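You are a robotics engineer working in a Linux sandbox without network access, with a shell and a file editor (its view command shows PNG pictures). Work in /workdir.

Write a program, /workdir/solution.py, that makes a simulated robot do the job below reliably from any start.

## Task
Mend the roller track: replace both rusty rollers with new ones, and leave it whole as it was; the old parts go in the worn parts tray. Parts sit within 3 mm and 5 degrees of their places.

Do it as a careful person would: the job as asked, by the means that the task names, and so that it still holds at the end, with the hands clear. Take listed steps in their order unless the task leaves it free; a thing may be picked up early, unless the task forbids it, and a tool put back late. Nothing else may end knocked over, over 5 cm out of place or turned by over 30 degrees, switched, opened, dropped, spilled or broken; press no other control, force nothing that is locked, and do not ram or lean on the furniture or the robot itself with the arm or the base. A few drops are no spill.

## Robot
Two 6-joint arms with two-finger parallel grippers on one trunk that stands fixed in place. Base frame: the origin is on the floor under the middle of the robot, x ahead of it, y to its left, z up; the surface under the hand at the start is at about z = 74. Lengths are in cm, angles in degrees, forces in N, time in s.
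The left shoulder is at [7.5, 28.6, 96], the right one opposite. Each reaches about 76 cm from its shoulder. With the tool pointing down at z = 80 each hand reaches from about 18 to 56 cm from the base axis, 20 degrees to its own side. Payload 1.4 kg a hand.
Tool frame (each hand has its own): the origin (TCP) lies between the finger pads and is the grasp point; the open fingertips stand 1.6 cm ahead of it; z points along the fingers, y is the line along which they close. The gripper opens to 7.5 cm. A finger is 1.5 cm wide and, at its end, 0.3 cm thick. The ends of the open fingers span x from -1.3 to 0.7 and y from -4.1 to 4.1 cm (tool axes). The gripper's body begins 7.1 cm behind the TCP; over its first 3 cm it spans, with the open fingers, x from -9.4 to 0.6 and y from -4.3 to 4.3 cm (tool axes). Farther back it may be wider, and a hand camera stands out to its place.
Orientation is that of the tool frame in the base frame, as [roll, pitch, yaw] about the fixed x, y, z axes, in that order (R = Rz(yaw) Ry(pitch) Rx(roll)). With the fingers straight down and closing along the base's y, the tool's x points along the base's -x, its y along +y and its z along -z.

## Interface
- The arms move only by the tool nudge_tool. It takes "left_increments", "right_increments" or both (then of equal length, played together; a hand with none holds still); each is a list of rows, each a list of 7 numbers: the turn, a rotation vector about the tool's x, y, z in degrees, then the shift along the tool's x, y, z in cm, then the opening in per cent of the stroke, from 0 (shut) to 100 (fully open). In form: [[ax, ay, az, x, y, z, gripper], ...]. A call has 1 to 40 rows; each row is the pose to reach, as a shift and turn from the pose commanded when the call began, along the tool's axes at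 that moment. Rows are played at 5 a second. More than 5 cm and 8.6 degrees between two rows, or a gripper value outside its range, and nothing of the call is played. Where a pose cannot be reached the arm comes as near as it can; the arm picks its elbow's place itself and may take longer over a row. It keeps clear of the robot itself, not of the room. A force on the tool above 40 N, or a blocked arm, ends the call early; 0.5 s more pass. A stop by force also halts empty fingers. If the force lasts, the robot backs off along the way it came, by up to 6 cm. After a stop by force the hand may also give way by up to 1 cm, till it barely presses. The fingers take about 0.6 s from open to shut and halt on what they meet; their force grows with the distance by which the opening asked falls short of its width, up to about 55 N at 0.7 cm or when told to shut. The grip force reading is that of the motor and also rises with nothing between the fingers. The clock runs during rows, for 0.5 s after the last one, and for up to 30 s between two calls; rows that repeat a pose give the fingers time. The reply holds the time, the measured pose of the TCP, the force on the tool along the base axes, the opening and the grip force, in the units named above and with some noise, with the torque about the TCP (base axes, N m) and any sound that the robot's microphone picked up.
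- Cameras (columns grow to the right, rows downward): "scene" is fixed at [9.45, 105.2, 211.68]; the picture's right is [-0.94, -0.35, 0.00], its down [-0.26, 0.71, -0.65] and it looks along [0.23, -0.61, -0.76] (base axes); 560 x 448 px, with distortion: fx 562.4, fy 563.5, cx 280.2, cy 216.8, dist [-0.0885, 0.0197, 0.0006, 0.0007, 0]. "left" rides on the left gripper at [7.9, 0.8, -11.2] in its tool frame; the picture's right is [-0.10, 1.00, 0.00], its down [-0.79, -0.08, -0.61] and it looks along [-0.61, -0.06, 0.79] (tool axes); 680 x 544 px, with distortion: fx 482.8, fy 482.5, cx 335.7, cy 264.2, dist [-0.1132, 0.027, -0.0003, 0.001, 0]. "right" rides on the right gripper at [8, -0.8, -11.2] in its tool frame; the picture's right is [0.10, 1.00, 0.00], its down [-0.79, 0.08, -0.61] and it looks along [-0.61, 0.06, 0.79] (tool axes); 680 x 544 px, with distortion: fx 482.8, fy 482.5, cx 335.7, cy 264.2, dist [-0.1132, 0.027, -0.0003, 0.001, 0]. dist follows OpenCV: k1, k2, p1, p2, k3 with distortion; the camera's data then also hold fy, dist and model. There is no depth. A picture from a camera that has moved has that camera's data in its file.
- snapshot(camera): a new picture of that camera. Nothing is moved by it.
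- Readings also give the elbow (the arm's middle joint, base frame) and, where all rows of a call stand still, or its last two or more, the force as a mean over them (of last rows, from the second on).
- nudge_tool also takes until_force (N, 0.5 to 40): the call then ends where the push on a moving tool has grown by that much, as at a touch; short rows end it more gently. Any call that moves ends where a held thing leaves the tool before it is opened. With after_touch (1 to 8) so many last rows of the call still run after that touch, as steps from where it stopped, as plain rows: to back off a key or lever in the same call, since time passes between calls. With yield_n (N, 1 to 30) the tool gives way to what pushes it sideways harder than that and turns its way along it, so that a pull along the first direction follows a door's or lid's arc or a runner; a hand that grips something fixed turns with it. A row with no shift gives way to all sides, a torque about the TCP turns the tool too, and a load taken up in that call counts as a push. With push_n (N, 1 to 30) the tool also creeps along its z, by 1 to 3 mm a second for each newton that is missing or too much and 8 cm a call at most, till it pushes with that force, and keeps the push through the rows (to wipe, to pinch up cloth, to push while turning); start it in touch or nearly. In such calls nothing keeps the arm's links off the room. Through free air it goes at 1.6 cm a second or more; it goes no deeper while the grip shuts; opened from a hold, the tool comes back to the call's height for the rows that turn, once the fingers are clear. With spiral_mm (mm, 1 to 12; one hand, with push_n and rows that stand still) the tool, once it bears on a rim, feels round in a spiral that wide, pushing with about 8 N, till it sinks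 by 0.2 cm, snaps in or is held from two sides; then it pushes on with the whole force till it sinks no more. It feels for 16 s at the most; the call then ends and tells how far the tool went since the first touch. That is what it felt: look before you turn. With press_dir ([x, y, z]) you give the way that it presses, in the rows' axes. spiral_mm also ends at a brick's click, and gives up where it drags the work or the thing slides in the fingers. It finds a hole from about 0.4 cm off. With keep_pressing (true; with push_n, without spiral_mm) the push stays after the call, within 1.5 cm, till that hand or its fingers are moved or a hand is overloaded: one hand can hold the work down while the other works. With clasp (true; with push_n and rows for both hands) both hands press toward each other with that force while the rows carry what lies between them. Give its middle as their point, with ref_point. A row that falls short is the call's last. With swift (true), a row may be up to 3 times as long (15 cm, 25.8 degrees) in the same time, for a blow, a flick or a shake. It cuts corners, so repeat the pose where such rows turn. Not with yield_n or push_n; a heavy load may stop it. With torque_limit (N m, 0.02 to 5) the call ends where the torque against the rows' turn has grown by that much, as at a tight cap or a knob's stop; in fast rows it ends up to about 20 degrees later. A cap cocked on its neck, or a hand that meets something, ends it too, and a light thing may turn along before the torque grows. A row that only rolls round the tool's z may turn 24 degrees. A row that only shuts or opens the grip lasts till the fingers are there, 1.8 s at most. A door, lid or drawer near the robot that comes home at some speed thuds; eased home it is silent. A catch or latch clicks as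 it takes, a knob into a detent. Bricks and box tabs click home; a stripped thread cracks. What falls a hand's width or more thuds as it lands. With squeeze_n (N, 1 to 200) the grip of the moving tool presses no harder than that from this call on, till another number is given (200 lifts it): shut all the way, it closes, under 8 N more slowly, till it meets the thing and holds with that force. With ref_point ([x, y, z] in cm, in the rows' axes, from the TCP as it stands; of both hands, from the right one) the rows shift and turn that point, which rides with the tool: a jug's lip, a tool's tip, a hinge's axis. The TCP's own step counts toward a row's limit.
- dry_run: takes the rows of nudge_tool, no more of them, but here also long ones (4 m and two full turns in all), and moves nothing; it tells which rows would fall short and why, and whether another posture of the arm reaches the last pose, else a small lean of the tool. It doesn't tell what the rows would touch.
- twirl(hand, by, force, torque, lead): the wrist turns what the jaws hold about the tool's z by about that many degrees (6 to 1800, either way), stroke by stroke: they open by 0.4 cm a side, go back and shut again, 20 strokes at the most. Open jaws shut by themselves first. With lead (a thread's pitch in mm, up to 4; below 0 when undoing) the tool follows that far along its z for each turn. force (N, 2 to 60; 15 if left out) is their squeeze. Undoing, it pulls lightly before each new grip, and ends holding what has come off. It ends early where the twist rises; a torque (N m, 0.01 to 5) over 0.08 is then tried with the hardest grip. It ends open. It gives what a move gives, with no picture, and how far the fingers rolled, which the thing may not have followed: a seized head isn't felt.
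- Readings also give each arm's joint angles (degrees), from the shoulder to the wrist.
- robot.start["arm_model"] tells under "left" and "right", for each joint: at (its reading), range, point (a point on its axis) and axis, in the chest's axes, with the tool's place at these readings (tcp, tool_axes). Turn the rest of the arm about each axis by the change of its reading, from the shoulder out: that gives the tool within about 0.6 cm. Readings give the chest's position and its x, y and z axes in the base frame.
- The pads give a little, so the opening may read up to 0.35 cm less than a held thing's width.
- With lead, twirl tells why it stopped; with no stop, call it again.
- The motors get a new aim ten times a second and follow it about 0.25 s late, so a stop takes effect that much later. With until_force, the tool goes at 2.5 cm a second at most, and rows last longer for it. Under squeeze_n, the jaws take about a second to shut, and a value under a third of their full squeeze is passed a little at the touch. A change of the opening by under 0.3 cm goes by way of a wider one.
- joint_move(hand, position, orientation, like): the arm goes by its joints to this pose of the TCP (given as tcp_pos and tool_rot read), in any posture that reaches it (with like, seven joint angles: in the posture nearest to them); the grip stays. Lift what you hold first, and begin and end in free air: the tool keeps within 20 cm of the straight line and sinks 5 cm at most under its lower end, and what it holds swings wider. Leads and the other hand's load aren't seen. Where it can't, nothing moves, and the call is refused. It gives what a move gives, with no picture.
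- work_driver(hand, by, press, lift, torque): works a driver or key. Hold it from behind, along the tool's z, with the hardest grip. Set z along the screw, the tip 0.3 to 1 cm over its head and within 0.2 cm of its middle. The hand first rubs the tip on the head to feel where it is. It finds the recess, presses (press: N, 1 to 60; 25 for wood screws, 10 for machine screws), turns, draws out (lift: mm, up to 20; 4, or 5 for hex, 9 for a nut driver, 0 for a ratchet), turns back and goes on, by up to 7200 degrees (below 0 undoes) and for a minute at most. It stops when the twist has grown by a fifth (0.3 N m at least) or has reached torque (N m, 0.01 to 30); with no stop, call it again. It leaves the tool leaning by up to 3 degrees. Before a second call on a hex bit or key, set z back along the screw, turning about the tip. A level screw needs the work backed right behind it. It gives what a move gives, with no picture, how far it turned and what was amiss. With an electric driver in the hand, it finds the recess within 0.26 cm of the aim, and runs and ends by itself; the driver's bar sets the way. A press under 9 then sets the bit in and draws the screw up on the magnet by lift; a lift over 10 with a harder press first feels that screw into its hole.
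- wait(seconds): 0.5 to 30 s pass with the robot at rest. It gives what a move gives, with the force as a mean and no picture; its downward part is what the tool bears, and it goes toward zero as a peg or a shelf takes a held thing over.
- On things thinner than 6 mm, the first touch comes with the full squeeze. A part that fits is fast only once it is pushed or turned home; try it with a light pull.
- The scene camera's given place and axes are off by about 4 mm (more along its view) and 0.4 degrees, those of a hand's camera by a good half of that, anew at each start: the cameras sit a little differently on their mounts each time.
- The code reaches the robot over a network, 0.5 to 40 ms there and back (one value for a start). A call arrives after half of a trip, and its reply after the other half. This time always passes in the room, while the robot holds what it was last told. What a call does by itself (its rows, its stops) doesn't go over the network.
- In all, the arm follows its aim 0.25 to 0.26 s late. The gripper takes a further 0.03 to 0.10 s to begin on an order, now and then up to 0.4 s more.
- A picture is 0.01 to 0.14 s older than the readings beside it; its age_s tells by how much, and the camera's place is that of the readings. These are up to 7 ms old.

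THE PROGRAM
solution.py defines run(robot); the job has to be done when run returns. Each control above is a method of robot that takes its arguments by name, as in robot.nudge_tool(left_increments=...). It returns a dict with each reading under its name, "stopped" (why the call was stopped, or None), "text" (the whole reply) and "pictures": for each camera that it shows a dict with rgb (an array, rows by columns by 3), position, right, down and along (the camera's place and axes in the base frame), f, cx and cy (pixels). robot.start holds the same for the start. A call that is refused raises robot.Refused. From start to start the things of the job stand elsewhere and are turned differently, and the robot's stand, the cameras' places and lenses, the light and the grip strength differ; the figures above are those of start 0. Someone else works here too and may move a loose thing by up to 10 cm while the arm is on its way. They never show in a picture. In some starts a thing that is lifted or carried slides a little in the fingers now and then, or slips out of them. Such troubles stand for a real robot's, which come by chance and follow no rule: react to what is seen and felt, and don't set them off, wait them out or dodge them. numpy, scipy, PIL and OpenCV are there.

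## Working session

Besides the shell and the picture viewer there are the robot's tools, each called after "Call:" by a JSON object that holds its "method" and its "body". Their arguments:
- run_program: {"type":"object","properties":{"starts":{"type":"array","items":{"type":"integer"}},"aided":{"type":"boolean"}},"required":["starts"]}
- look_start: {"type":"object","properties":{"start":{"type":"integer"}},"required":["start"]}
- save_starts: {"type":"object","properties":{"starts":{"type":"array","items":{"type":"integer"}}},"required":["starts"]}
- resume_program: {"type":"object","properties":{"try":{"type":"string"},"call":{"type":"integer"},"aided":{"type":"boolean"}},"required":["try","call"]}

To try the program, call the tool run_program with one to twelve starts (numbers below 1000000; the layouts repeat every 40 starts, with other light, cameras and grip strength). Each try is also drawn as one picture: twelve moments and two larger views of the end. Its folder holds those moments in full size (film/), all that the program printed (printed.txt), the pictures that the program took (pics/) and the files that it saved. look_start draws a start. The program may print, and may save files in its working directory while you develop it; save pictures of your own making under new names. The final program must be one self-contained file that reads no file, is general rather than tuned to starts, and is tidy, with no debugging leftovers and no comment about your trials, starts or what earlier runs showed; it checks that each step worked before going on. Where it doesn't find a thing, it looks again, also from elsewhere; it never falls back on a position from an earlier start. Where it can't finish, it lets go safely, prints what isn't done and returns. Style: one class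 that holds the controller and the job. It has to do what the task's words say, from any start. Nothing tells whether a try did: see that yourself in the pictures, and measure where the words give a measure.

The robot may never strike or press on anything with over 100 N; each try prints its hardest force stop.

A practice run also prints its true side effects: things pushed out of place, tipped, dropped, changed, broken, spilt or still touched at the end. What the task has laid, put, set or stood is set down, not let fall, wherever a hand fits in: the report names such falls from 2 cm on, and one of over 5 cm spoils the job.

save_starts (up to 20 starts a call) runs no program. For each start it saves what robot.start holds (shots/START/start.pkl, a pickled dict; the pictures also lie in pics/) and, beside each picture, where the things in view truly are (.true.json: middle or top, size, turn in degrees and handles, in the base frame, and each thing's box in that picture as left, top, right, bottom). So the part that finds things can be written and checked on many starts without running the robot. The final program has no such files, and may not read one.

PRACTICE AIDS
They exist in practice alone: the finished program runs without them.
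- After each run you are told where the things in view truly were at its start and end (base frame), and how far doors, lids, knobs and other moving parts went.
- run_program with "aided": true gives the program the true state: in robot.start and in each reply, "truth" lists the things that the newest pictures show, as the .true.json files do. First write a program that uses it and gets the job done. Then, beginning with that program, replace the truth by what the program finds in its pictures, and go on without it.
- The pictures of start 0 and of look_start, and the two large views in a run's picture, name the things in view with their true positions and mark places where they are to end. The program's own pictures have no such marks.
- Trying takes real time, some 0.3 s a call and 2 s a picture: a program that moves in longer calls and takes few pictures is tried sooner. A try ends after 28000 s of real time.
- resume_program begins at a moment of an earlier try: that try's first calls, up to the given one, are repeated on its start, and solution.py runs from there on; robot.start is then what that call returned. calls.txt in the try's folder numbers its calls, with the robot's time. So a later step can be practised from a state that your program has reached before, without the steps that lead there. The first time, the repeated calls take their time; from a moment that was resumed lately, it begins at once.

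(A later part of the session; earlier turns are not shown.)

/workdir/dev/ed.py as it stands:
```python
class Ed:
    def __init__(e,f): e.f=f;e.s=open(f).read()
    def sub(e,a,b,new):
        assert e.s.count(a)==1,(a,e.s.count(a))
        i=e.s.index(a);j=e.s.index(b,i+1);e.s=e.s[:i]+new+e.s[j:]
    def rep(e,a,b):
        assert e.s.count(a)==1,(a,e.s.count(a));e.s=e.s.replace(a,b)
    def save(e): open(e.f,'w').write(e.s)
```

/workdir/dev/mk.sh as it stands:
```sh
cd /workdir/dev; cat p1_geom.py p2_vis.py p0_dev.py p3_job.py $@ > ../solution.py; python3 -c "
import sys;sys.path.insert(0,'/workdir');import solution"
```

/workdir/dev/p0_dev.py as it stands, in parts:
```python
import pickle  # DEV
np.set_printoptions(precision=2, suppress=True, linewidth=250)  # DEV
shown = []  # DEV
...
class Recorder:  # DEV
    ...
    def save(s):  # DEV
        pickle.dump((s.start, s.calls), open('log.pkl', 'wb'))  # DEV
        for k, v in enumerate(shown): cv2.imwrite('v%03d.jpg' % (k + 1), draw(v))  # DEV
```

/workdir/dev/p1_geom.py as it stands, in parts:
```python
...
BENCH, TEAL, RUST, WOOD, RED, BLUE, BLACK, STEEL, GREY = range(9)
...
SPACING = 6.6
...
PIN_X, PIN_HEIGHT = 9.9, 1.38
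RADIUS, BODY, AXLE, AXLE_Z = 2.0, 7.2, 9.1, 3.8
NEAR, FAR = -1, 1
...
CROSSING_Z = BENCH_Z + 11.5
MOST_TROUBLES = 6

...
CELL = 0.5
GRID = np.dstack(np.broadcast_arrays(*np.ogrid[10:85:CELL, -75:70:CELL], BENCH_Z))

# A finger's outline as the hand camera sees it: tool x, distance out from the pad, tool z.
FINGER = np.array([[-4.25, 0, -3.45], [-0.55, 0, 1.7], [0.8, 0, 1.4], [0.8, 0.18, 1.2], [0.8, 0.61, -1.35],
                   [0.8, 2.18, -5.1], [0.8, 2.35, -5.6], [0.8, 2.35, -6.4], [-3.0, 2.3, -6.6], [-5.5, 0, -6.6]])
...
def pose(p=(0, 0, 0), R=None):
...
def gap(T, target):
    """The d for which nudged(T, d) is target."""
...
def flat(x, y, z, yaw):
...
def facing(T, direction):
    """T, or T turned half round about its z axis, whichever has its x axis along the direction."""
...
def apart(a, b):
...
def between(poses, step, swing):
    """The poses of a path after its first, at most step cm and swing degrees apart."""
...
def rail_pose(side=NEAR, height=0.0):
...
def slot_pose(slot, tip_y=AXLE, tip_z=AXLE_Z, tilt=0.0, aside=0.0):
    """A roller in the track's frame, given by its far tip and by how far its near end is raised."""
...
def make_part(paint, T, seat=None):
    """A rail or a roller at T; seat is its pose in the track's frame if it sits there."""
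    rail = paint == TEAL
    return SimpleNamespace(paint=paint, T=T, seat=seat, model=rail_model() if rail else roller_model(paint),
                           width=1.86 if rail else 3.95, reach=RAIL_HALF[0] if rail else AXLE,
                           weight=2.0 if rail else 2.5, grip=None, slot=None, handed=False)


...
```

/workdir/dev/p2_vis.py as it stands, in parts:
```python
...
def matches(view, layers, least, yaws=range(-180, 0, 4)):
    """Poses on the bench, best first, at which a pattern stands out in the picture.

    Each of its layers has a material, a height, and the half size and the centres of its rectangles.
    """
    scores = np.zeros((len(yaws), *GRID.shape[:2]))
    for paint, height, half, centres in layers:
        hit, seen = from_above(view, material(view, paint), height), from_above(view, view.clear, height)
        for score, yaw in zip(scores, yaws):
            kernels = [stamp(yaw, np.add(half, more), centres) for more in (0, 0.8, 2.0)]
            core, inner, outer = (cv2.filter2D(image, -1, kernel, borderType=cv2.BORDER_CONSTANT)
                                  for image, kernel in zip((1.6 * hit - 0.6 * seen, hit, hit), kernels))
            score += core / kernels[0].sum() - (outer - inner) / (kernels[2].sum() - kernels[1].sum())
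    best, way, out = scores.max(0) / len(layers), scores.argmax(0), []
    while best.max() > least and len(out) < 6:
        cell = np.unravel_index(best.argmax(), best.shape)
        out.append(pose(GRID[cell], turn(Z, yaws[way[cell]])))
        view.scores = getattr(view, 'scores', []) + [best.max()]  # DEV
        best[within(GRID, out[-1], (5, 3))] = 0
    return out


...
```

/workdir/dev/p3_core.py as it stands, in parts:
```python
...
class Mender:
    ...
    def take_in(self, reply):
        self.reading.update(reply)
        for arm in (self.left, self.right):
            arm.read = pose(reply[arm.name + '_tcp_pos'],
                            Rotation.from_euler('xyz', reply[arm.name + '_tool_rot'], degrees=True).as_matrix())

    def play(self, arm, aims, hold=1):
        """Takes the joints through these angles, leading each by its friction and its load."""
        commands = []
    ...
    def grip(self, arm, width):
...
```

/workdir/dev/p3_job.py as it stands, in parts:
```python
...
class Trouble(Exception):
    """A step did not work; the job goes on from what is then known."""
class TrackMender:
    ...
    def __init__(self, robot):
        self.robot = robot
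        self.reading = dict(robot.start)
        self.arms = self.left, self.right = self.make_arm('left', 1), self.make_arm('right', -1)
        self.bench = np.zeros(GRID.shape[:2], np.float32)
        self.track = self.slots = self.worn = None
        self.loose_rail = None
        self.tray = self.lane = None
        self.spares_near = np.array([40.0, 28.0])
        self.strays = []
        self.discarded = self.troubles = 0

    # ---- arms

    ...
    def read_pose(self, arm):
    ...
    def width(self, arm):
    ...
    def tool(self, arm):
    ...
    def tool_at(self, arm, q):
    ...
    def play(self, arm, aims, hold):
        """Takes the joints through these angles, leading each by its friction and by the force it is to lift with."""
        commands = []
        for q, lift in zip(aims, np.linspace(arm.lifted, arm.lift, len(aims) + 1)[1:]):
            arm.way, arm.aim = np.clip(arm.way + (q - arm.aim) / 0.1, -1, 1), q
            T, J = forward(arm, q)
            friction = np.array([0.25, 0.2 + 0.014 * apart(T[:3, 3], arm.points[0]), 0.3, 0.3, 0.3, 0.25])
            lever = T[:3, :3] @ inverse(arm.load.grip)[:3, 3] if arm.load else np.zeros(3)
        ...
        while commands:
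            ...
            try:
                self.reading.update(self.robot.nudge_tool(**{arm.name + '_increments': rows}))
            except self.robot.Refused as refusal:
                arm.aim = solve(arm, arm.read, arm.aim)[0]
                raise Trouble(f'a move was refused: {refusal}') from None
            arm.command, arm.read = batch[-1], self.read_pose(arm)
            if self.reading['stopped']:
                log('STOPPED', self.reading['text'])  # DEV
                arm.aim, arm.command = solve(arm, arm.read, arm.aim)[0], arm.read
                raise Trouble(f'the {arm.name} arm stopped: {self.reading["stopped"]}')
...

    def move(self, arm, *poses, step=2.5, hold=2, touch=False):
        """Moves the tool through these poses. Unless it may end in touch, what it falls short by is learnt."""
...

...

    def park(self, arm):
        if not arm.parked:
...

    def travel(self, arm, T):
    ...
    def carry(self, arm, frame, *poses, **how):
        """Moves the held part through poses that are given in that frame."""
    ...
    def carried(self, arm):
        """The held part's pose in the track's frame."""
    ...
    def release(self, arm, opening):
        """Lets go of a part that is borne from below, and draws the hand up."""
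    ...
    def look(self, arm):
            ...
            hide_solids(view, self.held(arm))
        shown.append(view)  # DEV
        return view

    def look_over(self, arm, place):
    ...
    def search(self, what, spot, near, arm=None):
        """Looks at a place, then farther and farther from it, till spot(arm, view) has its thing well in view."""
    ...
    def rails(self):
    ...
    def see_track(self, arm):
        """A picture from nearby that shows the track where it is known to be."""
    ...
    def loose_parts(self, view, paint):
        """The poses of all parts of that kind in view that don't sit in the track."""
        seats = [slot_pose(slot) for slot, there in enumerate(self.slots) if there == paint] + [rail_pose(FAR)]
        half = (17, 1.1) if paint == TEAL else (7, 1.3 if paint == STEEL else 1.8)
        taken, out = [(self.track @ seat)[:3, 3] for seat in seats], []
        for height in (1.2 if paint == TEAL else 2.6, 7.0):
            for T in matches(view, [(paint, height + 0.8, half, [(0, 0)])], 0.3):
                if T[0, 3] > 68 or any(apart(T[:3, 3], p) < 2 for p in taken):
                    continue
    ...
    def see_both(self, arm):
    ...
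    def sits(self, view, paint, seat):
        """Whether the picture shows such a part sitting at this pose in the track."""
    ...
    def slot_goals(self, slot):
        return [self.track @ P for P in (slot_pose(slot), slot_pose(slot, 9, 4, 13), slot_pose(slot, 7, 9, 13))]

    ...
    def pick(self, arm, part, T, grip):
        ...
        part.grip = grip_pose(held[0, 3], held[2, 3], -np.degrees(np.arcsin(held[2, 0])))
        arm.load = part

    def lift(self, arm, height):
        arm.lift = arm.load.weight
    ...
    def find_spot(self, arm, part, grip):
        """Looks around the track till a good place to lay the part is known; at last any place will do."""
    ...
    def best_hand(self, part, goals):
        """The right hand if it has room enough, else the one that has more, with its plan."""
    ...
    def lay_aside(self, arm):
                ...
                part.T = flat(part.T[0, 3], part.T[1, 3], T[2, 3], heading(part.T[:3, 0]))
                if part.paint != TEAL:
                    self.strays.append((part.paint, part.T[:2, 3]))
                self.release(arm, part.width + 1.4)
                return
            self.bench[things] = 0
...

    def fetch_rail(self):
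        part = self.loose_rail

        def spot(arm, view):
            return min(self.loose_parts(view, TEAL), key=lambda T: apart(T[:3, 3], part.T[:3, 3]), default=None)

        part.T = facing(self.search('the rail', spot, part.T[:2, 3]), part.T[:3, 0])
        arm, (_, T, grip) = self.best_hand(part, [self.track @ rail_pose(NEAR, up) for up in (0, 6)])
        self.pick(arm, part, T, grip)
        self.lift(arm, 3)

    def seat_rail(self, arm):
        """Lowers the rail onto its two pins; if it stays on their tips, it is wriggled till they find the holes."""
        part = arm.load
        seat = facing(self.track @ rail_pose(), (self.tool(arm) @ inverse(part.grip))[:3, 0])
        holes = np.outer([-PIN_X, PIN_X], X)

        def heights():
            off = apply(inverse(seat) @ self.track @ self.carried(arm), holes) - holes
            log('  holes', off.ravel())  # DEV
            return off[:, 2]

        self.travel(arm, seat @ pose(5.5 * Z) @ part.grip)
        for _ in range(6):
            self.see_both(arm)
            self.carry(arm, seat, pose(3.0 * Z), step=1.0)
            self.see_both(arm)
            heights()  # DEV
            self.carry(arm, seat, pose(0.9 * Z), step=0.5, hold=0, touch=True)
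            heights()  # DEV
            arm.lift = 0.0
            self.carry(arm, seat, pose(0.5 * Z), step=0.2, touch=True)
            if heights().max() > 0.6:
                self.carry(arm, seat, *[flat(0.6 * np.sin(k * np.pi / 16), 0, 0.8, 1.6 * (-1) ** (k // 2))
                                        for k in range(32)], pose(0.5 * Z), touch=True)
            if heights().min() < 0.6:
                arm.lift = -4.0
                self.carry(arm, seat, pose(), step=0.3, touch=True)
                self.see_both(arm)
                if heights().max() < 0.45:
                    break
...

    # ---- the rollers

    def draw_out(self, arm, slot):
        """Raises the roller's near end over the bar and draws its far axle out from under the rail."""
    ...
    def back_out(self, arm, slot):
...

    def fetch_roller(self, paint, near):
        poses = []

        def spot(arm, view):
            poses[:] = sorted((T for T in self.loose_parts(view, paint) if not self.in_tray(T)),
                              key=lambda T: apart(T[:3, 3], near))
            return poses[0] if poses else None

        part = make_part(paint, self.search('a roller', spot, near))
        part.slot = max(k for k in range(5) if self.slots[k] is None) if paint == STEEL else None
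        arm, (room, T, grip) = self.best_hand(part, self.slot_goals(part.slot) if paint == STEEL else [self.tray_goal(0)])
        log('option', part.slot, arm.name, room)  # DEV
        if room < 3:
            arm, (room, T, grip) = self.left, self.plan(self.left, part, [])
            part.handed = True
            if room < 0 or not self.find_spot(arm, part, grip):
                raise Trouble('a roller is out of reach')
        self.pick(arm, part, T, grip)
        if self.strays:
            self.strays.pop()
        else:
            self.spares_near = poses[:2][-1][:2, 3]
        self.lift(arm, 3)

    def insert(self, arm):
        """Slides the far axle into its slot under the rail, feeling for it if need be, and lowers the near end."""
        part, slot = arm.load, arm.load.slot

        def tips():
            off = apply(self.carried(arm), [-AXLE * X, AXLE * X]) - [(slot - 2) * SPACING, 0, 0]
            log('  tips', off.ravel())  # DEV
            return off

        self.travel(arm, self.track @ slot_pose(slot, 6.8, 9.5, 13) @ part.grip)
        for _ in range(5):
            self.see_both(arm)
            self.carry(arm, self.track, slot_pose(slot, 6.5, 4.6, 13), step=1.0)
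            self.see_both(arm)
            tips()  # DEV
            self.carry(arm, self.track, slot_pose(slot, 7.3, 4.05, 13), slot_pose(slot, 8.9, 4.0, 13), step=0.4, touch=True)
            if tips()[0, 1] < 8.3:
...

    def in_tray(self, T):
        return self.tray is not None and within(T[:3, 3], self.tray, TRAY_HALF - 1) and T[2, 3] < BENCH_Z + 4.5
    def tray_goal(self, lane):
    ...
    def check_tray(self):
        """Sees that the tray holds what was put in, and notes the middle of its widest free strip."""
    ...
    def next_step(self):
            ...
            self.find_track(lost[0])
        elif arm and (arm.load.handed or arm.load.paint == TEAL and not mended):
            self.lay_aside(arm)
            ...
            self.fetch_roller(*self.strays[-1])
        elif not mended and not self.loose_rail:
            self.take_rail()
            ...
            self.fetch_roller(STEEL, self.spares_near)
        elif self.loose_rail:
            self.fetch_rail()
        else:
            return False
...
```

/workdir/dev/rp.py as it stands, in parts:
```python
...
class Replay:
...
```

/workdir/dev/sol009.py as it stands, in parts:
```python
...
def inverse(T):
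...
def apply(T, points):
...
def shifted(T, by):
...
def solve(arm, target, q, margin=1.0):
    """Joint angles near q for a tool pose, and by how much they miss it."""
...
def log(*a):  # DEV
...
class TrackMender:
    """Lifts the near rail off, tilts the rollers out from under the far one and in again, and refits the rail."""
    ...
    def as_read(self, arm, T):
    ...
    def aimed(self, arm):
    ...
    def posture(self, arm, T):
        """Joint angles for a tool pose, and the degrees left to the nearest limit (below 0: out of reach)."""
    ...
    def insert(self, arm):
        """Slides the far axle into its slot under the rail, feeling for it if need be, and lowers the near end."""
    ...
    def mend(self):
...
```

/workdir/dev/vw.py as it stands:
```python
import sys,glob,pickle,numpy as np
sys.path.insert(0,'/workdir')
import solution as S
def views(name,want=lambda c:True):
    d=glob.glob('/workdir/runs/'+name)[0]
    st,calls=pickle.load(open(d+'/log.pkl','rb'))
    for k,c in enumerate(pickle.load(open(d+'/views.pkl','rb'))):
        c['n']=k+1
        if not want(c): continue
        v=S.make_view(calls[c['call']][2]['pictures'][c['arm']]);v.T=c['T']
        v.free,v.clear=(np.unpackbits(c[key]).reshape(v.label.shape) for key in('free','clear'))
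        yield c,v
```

View /workdir/tmp/m.png

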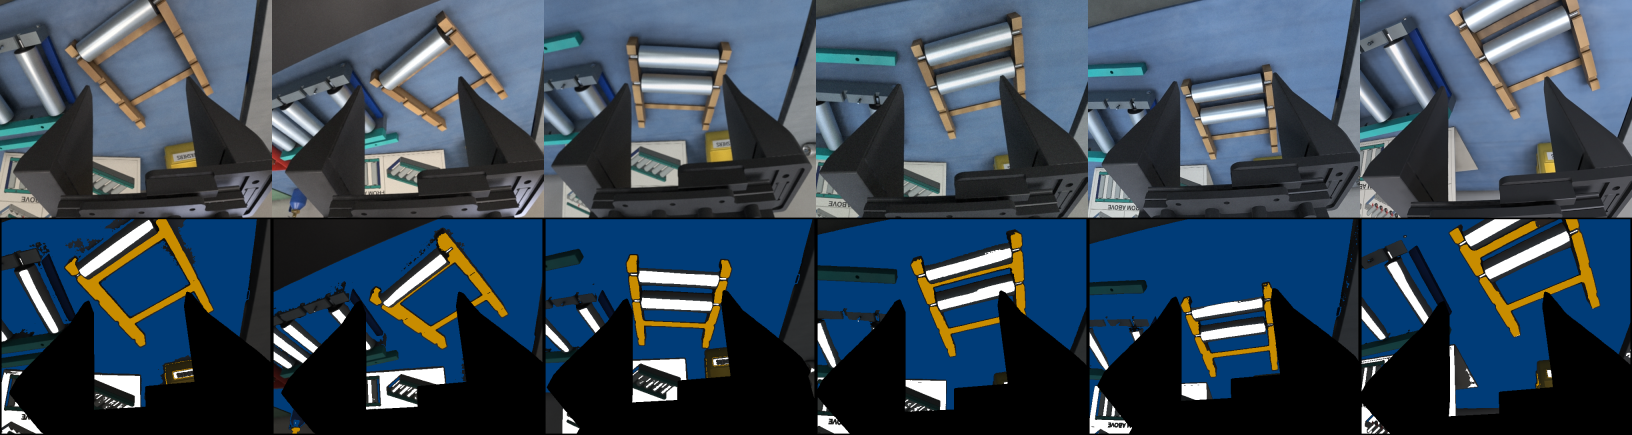

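```bash
cd /workdir/runs; python3 - <<'EOF'
import pickle
s,c=pickle.load(open('009_start9/log.pkl','rb'))
r=c[115][2];print({k:v for k,v in r.items() if k in('heard','stopped') or 'sound' in k}, [k for k in r])
EOF
for d in 009_start{0,2,5,7,9,10,11,12,13}; do echo "== $d"; grep -B1 "holes" $d/dev.txt | grep -v "^--\|load" | sed -e 's/.*F \(.*\) w.*/F\1/' -e 's/  holes//' | tr '\n' ' ' | sed 's/  */ /g' | cut -c1-520; echo; done
```

```text
{'stopped': None, 'heard': 'snap'} ['stopped', 'text', 't', 'left_tcp_pos', 'left_tool_rot', 'left_ft_force', 'left_mean force', 'left_torque', 'left_grip_width', 'left_finger_force', 'left_joint angles', 'left_elbow', 'right_tcp_pos', 'right_tool_rot', 'right_ft_force', 'right_mean force', 'right_torque', 'right_grip_width', 'right_finger_force', 'right_joint angles', 'right_elbow', "right joints allow a turn about the tool's z of", 'chest position', 'chest axes', 'heard', 'pictures']
== 009_start0
 [-0.05 0.29 3.34 -0.06 0.39 3.13] F[-0.1, -0.1, 0.5] [0.01 0.02 1.2 0.01 0.09 1.16] F[0.7, 0.1, 1.2] [ 0.1 -0.06 0.33 0.1 -0.02 0.46] [ 0.1 -0.06 0.33 0.1 -0.02 0.46] [-0.05 -0.03 -0.04 -0.05 -0.11 0.01] 

== 009_start2
 [-0.33 0.06 3.05 -0.33 -0. 2.83] F[-0.9, 1.7, -0.4] [-0.06 -0.03 0.96 -0.06 -0.05 0.89] F[-1.5, 0.1, -0.2] [-0.02 -0.11 0.36 -0.02 -0.1 0.29] [-0.02 -0.11 0.36 -0.02 -0.1 0.29] [ 0.06 -0.09 -0.06 0.06 -0.03 -0.01] 

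== 009_start5
 [-0.04 0.21 2.95 -0.04 -0.13 2.85] F[-1.3, 0.1, -0.6] [ 0.05 -0.02 1.03 0.05 -0.06 0.89] F[-0.7, -0.3, 2.4] [ 0.02 0.08 0.74 0.02 -0.03 0.54] F[-2.0, -0.2, -0.3] [-0. 0.15 0.34 -0. -0.01 0.35] [-0.33 0.02 -0.18 -0.33 -0.02 -0.28] 

== 009_start7
 [-0.04 0.05 3.23 -0.04 0.17 3.09] F[-0.5, -0.2, 0.2] [-0.03 0.02 1.04 -0.03 -0.02 0.98] F[0.0, -0.6, 1.4] [ 0.06 -0.07 0.31 0.06 -0.03 0.42] [ 0.06 -0.07 0.31 0.06 -0.03 0.42] [ 0.09 -0.01 0.15 0.09 0.05 0.09] 

== 009_start9
 [-0.03 0.34 2.88 -0.03 0.2 2.74] F[-1.3, -1.1, -0.6] [-0.06 0.07 0.99 -0.06 0.02 0.94] F[0.0, 0.1, -0.4] [-0.14 0.08 0.45 -0.14 0.02 0.33] [-0.14 0.08 0.45 -0.14 0.02 0.33] [ 0.01 -0.08 0. 0.01 -0.06 0.02] 

== 009_start10
 [0.13 0.26 3.09 0.13 0.25 3.14] F[-0.7, -0.9, -0.4] [-0.04 -0.08 0.98 -0.04 -0.04 1.02] F[-0.1, -0.2, 0.6] [ 0.04 -0.14 0.19 0.04 -0.15 0.27] [ 0.04 -0.14 0.19 0.04 -0.15 0.27] [ 0.05 -0.04 -0.05 0.05 -0.08 0. ] 

== 009_start11
 [0.1 0.16 2.82 0.1 0.04 2.93] F[-0.8, -0.5, -0.8] [-0.12 -0.07 0.89 -0.12 -0.01 0.85] F[-0.5, 0.1, 0.1] [-0.05 -0.13 0.15 -0.05 -0.14 0.18] [-0.05 -0.13 0.15 -0.05 -0.14 0.18] [-0.01 -0.06 -0.01 -0.01 -0.05 -0.03] 

== 009_start12
 [-0.21 -0.01 2.97 -0.21 0.03 2.68] F[0.3, 0.0, -1.7] [-0.05 0.1 1.15 -0.05 0.06 1.03] F[-0.1, 0.4, 0.7] [-0.13 -0.02 0.73 -0.13 -0.02 0.55] F[0.8, 1.1, -0.5] [-0.15 -0.02 0.08 -0.15 -0.02 0.07] [ 0.03 -0.11 0.02 0.03 -0.02 0.01] 

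== 009_start13
 [0.18 0.35 3.22 0.18 0.33 3.18] F[-0.3, -0.2, -0.9] [-0.09 -0.2 1.06 -0.09 -0.21 0.97] F[1.2, -0.7, 0.4] [-0.05 -0.24 0.25 -0.05 -0.27 0.3 ] [-0.05 -0.24 0.25 -0.05 -0.27 0.3 ] [-0.04 -0.01 -0.06 -0.04 -0.12 -0.05] 
```

```bash
cd /workdir/dev; cat > t21.py <<'EOF'
import sys,glob,os,numpy as np
sys.path.insert(0,'/workdir');import solution as S
from rp import Replay
os.chdir('/workdir/tmp/rp')
old=S.TrackMender.cross
def cross(self,arm,T):
    try: old(self,arm,T)
    except S.Trouble:
        print('from',arm.aim,self.aimed(arm)[:3,3],'to',self.posture(arm,T),T[:3,3],'limits',arm.low,arm.high)
        for up in (0,2,4,6,8,10): print(up,self.posture(arm,S.shifted(T,up*S.Z)),S.solve(arm,self.as_read(arm,S.shifted(self.aimed(arm),up*S.Z)),arm.aim))
        print(np.degrees(np.arcsin(arm.load.grip[2,0])), S.apply(T@S.inverse(arm.load.grip),[[-9.1,0,0],[9.1,0,0]]))
        raise SystemExit
S.TrackMender.cross=cross
S.TrackMender(Replay('/workdir/runs/009_start6')).mend()
EOF
python3 t21.py
```

```text
from [ -10.91   36.45  101.1    57.17   56.02 -111.2 ] [41.01 30.64 80.25] to (array([ 57.68,  67.84,  26.54,  80.94, 109.45,  72.7 ]), np.float64(6.064647066746431)) [ 35.58 -12.75  85.64] limits [-148.  -88.    2.  -88.    2. -118.] [173. 118. 175.  88. 178. 118.]
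0 (array([ 57.68,  67.84,  26.54,  80.94, 109.45,  72.7 ]), np.float64(6.064647066746431)) (array([ -10.91,   36.45,  101.1 ,   57.17,   56.02, -111.2 ]), np.float64(4.4057901228188196e-16))
2 (array([ 57.68,  71.51,  14.55,  87.  , 109.44,  72.61]), np.float64(-15.080540934927205)) (array([ -10.91,   34.15,   99.69,   60.88,   56.02, -111.2 ]), np.float64(0.0006569103471970625))
4 (array([ 57.66,  69.41,  14.22,  87.  , 109.42,  72.41]), np.float64(-23.044560850156003)) (array([ -10.91,   32.09,   97.94,   64.69,   56.02, -111.2 ]), np.float64(0.002811870297333193))
6 (array([ 57.67,  69.82,   9.3 ,  87.  , 109.43,  72.46]), np.float64(-24.239286958294368)) (array([ -10.91,   30.3 ,   95.81,   68.62,   56.02, -111.2 ]), np.float64(0.0001540144738117412))
8 (array([ 57.66,  67.49,   9.58,  87.  , 109.43,  72.31]), np.float64(-28.531713920766595)) (array([ -10.91,   28.77,   93.33,   72.62,   56.02, -111.2 ]), np.float64(0.00034045519357060126))
10 (array([ 57.66,  65.32,   9.58,  87.  , 109.43,  72.16]), np.float64(-36.80836524459309)) (array([ -10.91,   27.52,   90.48,   76.72,   56.02, -111.2 ]), np.float64(0.0006948461579747527))
-35.1345691392429 [[ 44.25 -10.82  83.5 ]
 [ 26.94 -14.66  87.59]]
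```

```bash
cd /workdir/dev; cp p3_job.py p3_009.py; cat > e30.py <<'EOF'
from ed import Ed
e=Ed('p3_job.py')
# --- state
e.rep("""        self.loose_rail = None
        self.tray = self.lane = None
        self.spares_near = np.array([40.0, 28.0])
        self.strays = []
        self.discarded = self.troubles = 0
""","""        self.loose_rail = None
        self.tray = self.lane = None
        self.spares_near = np.array([36.0, 28.0])
        self.stray = None
        self.discarded = self.troubles = 0
        self.heard = ''
""")
e.rep("""                self.reading.update(self.robot.nudge_tool(**{arm.name + '_increments': rows}))
""","""                reply = self.robot.nudge_tool(**{arm.name + '_increments': rows})
""")
e.rep("""            arm.command, arm.read = batch[-1], self.read_pose(arm)
            if self.reading['stopped']:
                log('STOPPED', self.reading['text'])  # DEV
""","""            self.reading.update(reply)
            self.heard += str(reply.get('heard') or '')
            if reply.get('heard'): log('HEARD', reply['heard'], reply['t'])  # DEV
            arm.command, arm.read = batch[-1], self.read_pose(arm)
            if self.reading['stopped']:
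                log('STOPPED', reply['t'], self.tool(arm)[:3, 3], inverse(self.track)[:3] @ self.tool(arm)[:, 3], arm.load and arm.load.paint)  # DEV
""")
e.sub("    def move(self, arm, *poses","    def park(self",'''    def learn_lag(self, arm):
        lag = arm.aim - solve(arm, arm.read, arm.aim, 0)[0]
        arm.bias = np.clip(arm.bias + 0.25 * np.clip(lag, -1, 1), -2, 2)

    def move(self, arm, *poses, step=2.5, hold=2, touch=False):
        """Moves the tool through these poses. Unless it may end in touch, what it falls short by is learnt."""
        aims, q = [], arm.aim
        for T in between([self.aimed(arm), *poses], step, min(7.0, 4 * step)):
            q, miss = solve(arm, self.as_read(arm, T), q)
            if miss > 1.5:
                raise Trouble(f'the {arm.name} hand cannot reach there')
            aims.append(q)
        self.play(arm, aims, hold)
        log('  move', arm.name[0], 't', self.reading['t'], 'at', self.tool(arm)[:3, 3], 'off', gap(poses[-1], self.tool(arm)), 'F', self.reading[arm.name + '_ft_force'], 'w', self.width(arm))  # DEV
        if not touch:
            self.learn_lag(arm)

    def cross(self, arm, T):
        """Goes up, across and down to a tool pose by the joints, keeping what the hand holds above the bench's things."""
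        ends = apply(inverse(arm.load.grip), np.outer([-1, 1], X) * arm.load.reach) if arm.load else np.zeros((1, 3))
        pace = np.array([4, 4, 4, 8, 8, 8]) * (0.85 if arm.load else 1.1)

        def raised(q):
            P = self.tool_at(arm, q)
            return solve(arm, self.as_read(arm, shifted(P, Z * max(0, CROSSING_Z - apply(P, ends)[:, 2].min()))), q)[0]

        def leg(a, b):
            return list(np.linspace(a, b, 2 + int(np.abs((b - a) / pace).max()))[1:])

        goal, room = self.posture(arm, T)
        if room < -30:
            raise Trouble(f'the {arm.name} hand cannot reach there')
        start, end = raised(arm.aim), raised(goal)
        self.play(arm, leg(arm.aim, start) + [raised(q) for q in leg(start, end)] + leg(end, goal), 2)
        log('  move', arm.name[0], 't', self.reading['t'], 'at', self.tool(arm)[:3, 3], 'off', gap(T, self.tool(arm)), 'F', self.reading[arm.name + '_ft_force'], 'w', self.width(arm))  # DEV
        self.learn_lag(arm)

''')
e.rep("slot_pose(slot, 7, 9, 13))]","slot_pose(slot, 7, 11, 13))]")
e.rep("""        arm.load = part

    def lift""","""        arm.load, part.aside = part, False

    def lift""")
e.rep("""                if part.paint != TEAL:
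                    self.strays.append((part.paint, part.T[:2, 3]))
                self.release(arm, part.width + 1.4)
""","""                part.aside, part.setbacks = True, 0
                self.stray = self.stray if part.paint == TEAL else part
                self.release(arm, part.width + 1.4)
""")
e.sub("    def fetch_rail(self):","    # ---- the rollers",'''    def fetch_rail(self):
        part = self.loose_rail

        def spot(arm, view):
            return min(self.loose_parts(view, TEAL), key=lambda T: apart(T[:3, 3], part.T[:3, 3]), default=None)

        part.T = facing(self.search('the rail', spot, part.T[:2, 3]), part.T[:3, 0])
        arm, (_, T, grip) = self.best_hand(part, [self.track @ rail_pose(NEAR, up) for up in (0, 6)])
        self.pick(arm, part, T, grip)
        self.lift(arm, 4)

    def seat_rail(self, arm):
        """Lowers the rail onto its two pins and presses it till it snaps home."""
        part = arm.load
        seat = facing(self.track @ rail_pose(), (self.tool(arm) @ inverse(part.grip))[:3, 0])
        holes = np.outer([-PIN_X, PIN_X], X)

        def height():
            off = apply(inverse(seat) @ self.track @ self.carried(arm), holes) - holes
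            log('  holes', off.ravel())  # DEV
            return off[:, 2].max()

        self.travel(arm, seat @ pose(5.5 * Z) @ part.grip)
        for x, y in ((0, 0), (0, 0), (0.15, 0), (-0.15, 0), (0, 0.15), (0, -0.15)):
            aim, self.heard = seat @ pose((x, y, 0)), ''
            self.see_both(arm)
            self.carry(arm, aim, pose(3.0 * Z), step=1.0)
            self.see_both(arm)
            height()  # DEV
            self.carry(arm, aim, pose(0.9 * Z), step=0.5, hold=0, touch=True)
            arm.lift = 0.0
            self.carry(arm, aim, pose(0.4 * Z), step=0.2, touch=True)
            if height() < 1.0:
                for press in (4, 8, 12, 16):
                    if 'snap' not in self.heard:
                        arm.lift = -press
                        self.carry(arm, seat, pose(0.2 * Z), pose(), step=0.2, touch=True)
                        height()  # DEV
                if 'snap' in self.heard or self.sits(self.see_track(arm), TEAL, inverse(self.track) @ seat):
                    break
            arm.lift = part.weight
            self.carry(arm, seat, pose(1.5 * Z), pose(4.5 * Z), step=0.8)
        else:
            raise Trouble('the rail does not go onto its pins')
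        arm.lift, part.T = 0.0, seat
        self.carry(arm, seat, pose(), hold=0, touch=True)
        self.release(arm, part.width + 2.0)
        if not self.sits(self.see_track(arm), TEAL, inverse(self.track) @ seat):
            raise Trouble('the rail does not sit on its pins')
        self.loose_rail = None

''')
e.sub("    def fetch_roller(self","    def in_tray(self",'''    def fetch_roller(self, paint, near):
        poses = []

        def spot(arm, view):
            poses[:] = sorted((T for T in self.loose_parts(view, paint) if paint == STEEL or not self.in_tray(T)),
                              key=lambda T: apart(T[:3, 3], near))
            return poses[0] if poses else None

        part = make_part(paint, self.search('a roller', spot, near))
        part.slot = max(k for k in range(5) if self.slots[k] is None) if paint == STEEL else None
        arm, (room, T, grip) = self.best_hand(part, self.slot_goals(part.slot) if paint == STEEL else [self.tray_goal(0)])
        log('option', part.slot, arm.name, room)  # DEV
        if room < 3:
            arm, (room, T, grip) = self.best_hand(part, [])
            part.setbacks = 2
            if room < -5 or not self.find_spot(arm, part, grip):
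                raise Trouble('a roller is out of reach')
        self.pick(arm, part, T, grip)
        if not self.stray:
            self.spares_near = poses[:2][-1][:2, 3]
        self.stray = None
        self.lift(arm, 3)

    def insert(self, arm):
        """Feels the far axle into its slot under the rail, swaying it from side to side, and lowers the near end."""
        part, slot = arm.load, arm.load.slot

        def tips():
            off = apply(self.see_both(arm), [-AXLE * X, AXLE * X]) - [(slot - 2) * SPACING, 0, 0]
            log('  tips', off.ravel())  # DEV
            return off

        self.travel(arm, self.track @ slot_pose(slot, 6.8, 9.5, 13) @ part.grip)
        for z in (4.2, 4.35, 4.05, 4.5, 4.2):
            self.see_both(arm)
            self.carry(arm, self.track, slot_pose(slot, 6.5, z + 0.5, 13), step=1.0)
            tips()
            sway = [slot_pose(slot, 7.45 + k / 30, z, 13) @ flat(0, 0, 0, 2.4 * np.sin(k * np.pi / 4)) for k in range(33)]
            self.carry(arm, self.track, *sway, slot_pose(slot, 8.9, z, 13), step=0.4, touch=True)
            if tips()[0, 1] > 8.3:
                arm.lift = 0.0
                self.carry(arm, self.track, slot_pose(slot, 9.1, 3.95, 12), slot_pose(slot, 9.15, 3.9, 6),
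                           slot_pose(slot, 9.15), step=0.4, touch=True)
                if np.abs(tips()[:, 2] - AXLE_Z).max() < 0.45:
                    break
                self.draw_out(arm, slot)
            else:
                self.back_out(arm, slot)
        else:
            raise Trouble('the roller does not go into its slot')
        part.T, self.stray = self.track @ slot_pose(slot), part
        self.release(arm, part.width + 1.8)
        if not self.sits(self.see_track(arm), part.paint, slot_pose(slot)):
            raise Trouble('the roller does not sit in its slot')
        self.slots[slot], self.stray = part.paint, None

''')
e.sub("        elif arm and (arm.load.handed","        elif not mended and not self.loose_rail","""        elif arm and (arm.load.setbacks > 1 or arm.load.paint == TEAL and not mended):
            self.lay_aside(arm)
        elif arm:
            {TEAL: self.seat_rail, RUST: self.discard, STEEL: self.insert}[arm.load.paint](arm)
        elif self.lane is None:
            self.check_tray()
        elif self.stray:
            self.fetch_roller(self.stray.paint, self.stray.T[:2, 3])
        elif self.loose_rail and (mended or not self.loose_rail.aside):
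            self.fetch_rail()
""")
e.rep("""        elif self.loose_rail:
            self.fetch_rail()
""","")
e.rep("""                if part.paint != TEAL:
                    self.strays.append((part.paint, part.T[:2, 3]))
""","""                self.stray = self.stray if part.paint == TEAL else part
            elif part:
                part.setbacks += 1
""")
e.rep("""            for T in matches(view, [(paint, height + 0.8, half, [(0, 0)])], 0.3):
                if T[0, 3] > 68 or any""","""            for T in matches(view, [(paint, height + 0.8, half, [(0, 0)])], 0.3):
                if any""")
e.rep("(7, 1.3 if paint == STEEL else 1.8)","(7, 1.0 if paint == STEEL else 1.8)")
e.save()
e=Ed('p1_geom.py')
e.rep("slot=None, handed=False)","slot=None, aside=False, setbacks=0)")
e.rep("MOST_TROUBLES = 6","MOST_TROUBLES = 8")
e.rep("""BENCH_Z))

# A finger""","""BENCH_Z))
IN_REACH = np.hypot(GRID[..., 0] - 6, np.abs(GRID[..., 1]) - 30) < 64

# A finger""")
e.save()
e=Ed('p2_vis.py')
e.rep("scores.max(0) / len(layers), scores","IN_REACH * scores.max(0) / len(layers), scores")
e.rep("len(out) < 6","len(out) < 10")
e.save()
EOF
python3 e30.py; sh mk.sh
cat > t22.py <<'EOF'
from vw import *
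import json,re
for name in sys.argv[1:]:
    n=int(re.search(r'start(\d+)',name).group(1))%40
    tr=[]
    for f in glob.glob(f'/workdir/shots/{n}/pics/*scene*.true.json')+glob.glob(f'/workdir/shots/{n}/*scene*.true.json'):
        tr=json.load(open(f))
    if n==2: print(str(tr)[:300])
    tr=tr if isinstance(tr,list) else tr.get('things',tr)
    sp=[np.array(t['middle']) for t in tr if t['name']=='track roller' and t['middle'][2]<77.3]
    for c,v in list(views(name,lambda c:'search<fetch_roller' in c['by']))[:8]:
        Ts=S.matches(v,[(S.STEEL,3.4,(7,1.0),[(0,0)])],0.3)
        print(name,c['n'],[('*' if any(S.apart(T[:3,3],p)<3.3 for p in sp) else '')+'%.2f'%s for T,s in zip(Ts,getattr(v,'scores',[]))])
EOF
python3 t22.py 009_start2 009_start0 009_start9 009_start5 2>&1 | cut -c1-200
```

```text
{'time_s': 0.0, 'things': [{'name': 'track frame', 'centre': [34.0, -6.5, 77.0], 'size': [34.0, 19.8, 6.0], 'yaw': -93.0, 'tilt': 0, 'foot_top_z': [74.0, 79.9], 'box': [210, 135, 351, 253]}, {'name': 
Traceback (most recent call last):
  File "/workdir/dev/t22.py", line 10, in <module>
    sp=[np.array(t['middle']) for t in tr if t['name']=='track roller' and t['middle'][2]<77.3]
                                                                           ~^^^^^^^^^^
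KeyError: 'middle'
```

```bash
cd /workdir/dev; sed -i "s/t\['middle'\]/t['centre']/g" t22.py; python3 t22.py 009_start2 009_start0 009_start9 009_start5 2>&1 | cut -c1-200 | tail -n +2
```

```text
009_start2 16 ['*0.84', '0.73', '0.67', '0.66', '0.61', '0.45', '0.43', '0.42', '0.40', '0.39']
009_start2 24 ['0.84', '0.83', '*0.79', '0.71', '0.68', '0.67', '0.61', '0.52', '0.42', '0.41']
009_start2 25 ['*0.76', '0.71', '0.56', '0.54', '0.44', '0.41', '0.33']
009_start2 26 ['*0.88', '0.87', '0.75', '0.71', '0.70', '0.63', '0.61', '0.56', '0.54', '0.53']
009_start2 27 ['0.72', '0.72', '0.40', '0.37']
009_start2 28 ['0.98', '0.89', '0.85', '0.84', '0.82', '0.81', '0.78', '0.76', '0.67', '*0.63']
009_start2 29 ['0.81', '0.80', '0.68', '0.64', '0.55', '0.47', '0.46', '0.44', '0.42', '0.41']
009_start2 30 []
009_start0 15 ['*0.99', '*0.99', '0.70', '0.68', '*0.51', '0.51', '0.49', '0.47', '0.42', '*0.42']
009_start0 21 ['0.86', '0.80', '0.51', '0.48', '0.45', '0.34']
009_start0 26 ['0.97', '0.79', '*0.55', '0.49', '0.49', '0.41', '0.41', '*0.36']
009_start0 49 ['*0.95', '0.66', '0.57', '*0.41', '0.31']
009_start9 15 ['*0.91', '0.79', '0.60', '0.52', '0.50', '*0.44', '0.44', '0.34', '0.33', '0.33']
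009_start9 23 ['0.76', '0.66', '0.60', '0.50', '0.39', '0.37']
009_start5 15 ['0.92', '*0.88', '0.64', '*0.61', '0.49', '0.44', '0.44', '0.43', '0.41', '0.38']
009_start5 23 ['0.86', '*0.79', '0.61', '0.48', '0.48', '0.41', '0.38', '0.37']
009_start5 24 ['0.67', '0.63', '0.48', '0.38', '0.36']
009_start5 25 ['*0.96', '0.94', '0.64', '0.55', '0.43', '0.41', '0.39', '0.36', '0.32', '0.31']
```

```bash
cd /workdir/dev; cat > e31.py <<'EOF'
from ed import Ed
e=Ed('p3_job.py')
e.rep("        if room < 3:\n            arm, (room, T, grip) = self.best_hand(part, [])","        if room < 3 and not (self.stray and self.stray.aside):\n            arm, (room, T, grip) = self.best_hand(part, [])")
e.save()
e=Ed('p0_dev.py')
e.rep("        pickle.dump((s.start, s.calls), open('log.pkl', 'wb'))  # DEV\n","""        pickle.dump((s.start, s.calls), open('log.pkl', 'wb'))  # DEV
        pickle.dump([dict(v.ctx, T=v.T, free=np.packbits(v.free), clear=np.packbits(v.clear)) for v in shown], open('views.pkl', 'wb'))  # DEV
""")
e.rep("import pickle  # DEV","import pickle, sys, copy  # DEV")
e.save()
e=Ed('p3_job.py')
e.rep("        shown.append(view)  # DEV\n","""        shown.append(view)  # DEV
        view.ctx = dict(call=len(getattr(self.robot, 'calls', [])) - 1, arm=arm.name, track=copy.deepcopy(self.track), slots=copy.copy(self.slots), rails=self.rails(), load=arm.load and (arm.load.paint, arm.load.grip.copy()), tool=self.tool(arm), by='<'.join(sys._getframe(k).f_code.co_name for k in (1, 2, 3)))  # DEV
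""")
e.save()
EOF
python3 e31.py; sh mk.sh
cat > sm.py <<'EOF'
# compact summary of runs
import sys,glob,re
for d in sorted(sum([glob.glob('/workdir/runs/'+a+'*') for a in sys.argv[1:]],[]),key=lambda d:(d.split('_')[0],int(d.split('start')[1]))):
    out=[]
    for l in open(d+'/dev.txt'):
        v=[float(x) for x in re.findall(r'-?\d+\.?\d*(?:e-?\d+)?',l)]
        if l.startswith('PICK'): out.append(' '+l.split()[1][0]+{1:'T',2:'R',7:'S'}[int(v[0])]+'%d'%-round(v[-1]))
        elif l.startswith('  tips'): out.append('' if v[1]<7.2 else 'x(%.1f)'%v[2] if v[1]<8.3 else '+' if v[5]>6 else '=')
        elif l.startswith('  holes'): out.append('' if max(v[2],v[5])>2.3 else 'x' if max(v[2],v[5])>1 else '.')
        elif l.startswith('HEARD'): out.append('['+l[6:].rsplit(' ',1)[0]+']')
        elif l.startswith('TROUBLE'): out.append(' !'+l[8:48].strip()+'! ')
        elif l.startswith('STOPPED'): out.append(' '+l.strip())
        elif l.startswith('search') and 'None' in l: out.append('?')
        elif l.startswith('LAY'): out.append('(lay %.0f,%.0f)'%tuple(v[:2]))
    print(d.split('/')[-1],''.join(out)[:700])
EOF
```

```text
(no output)
```

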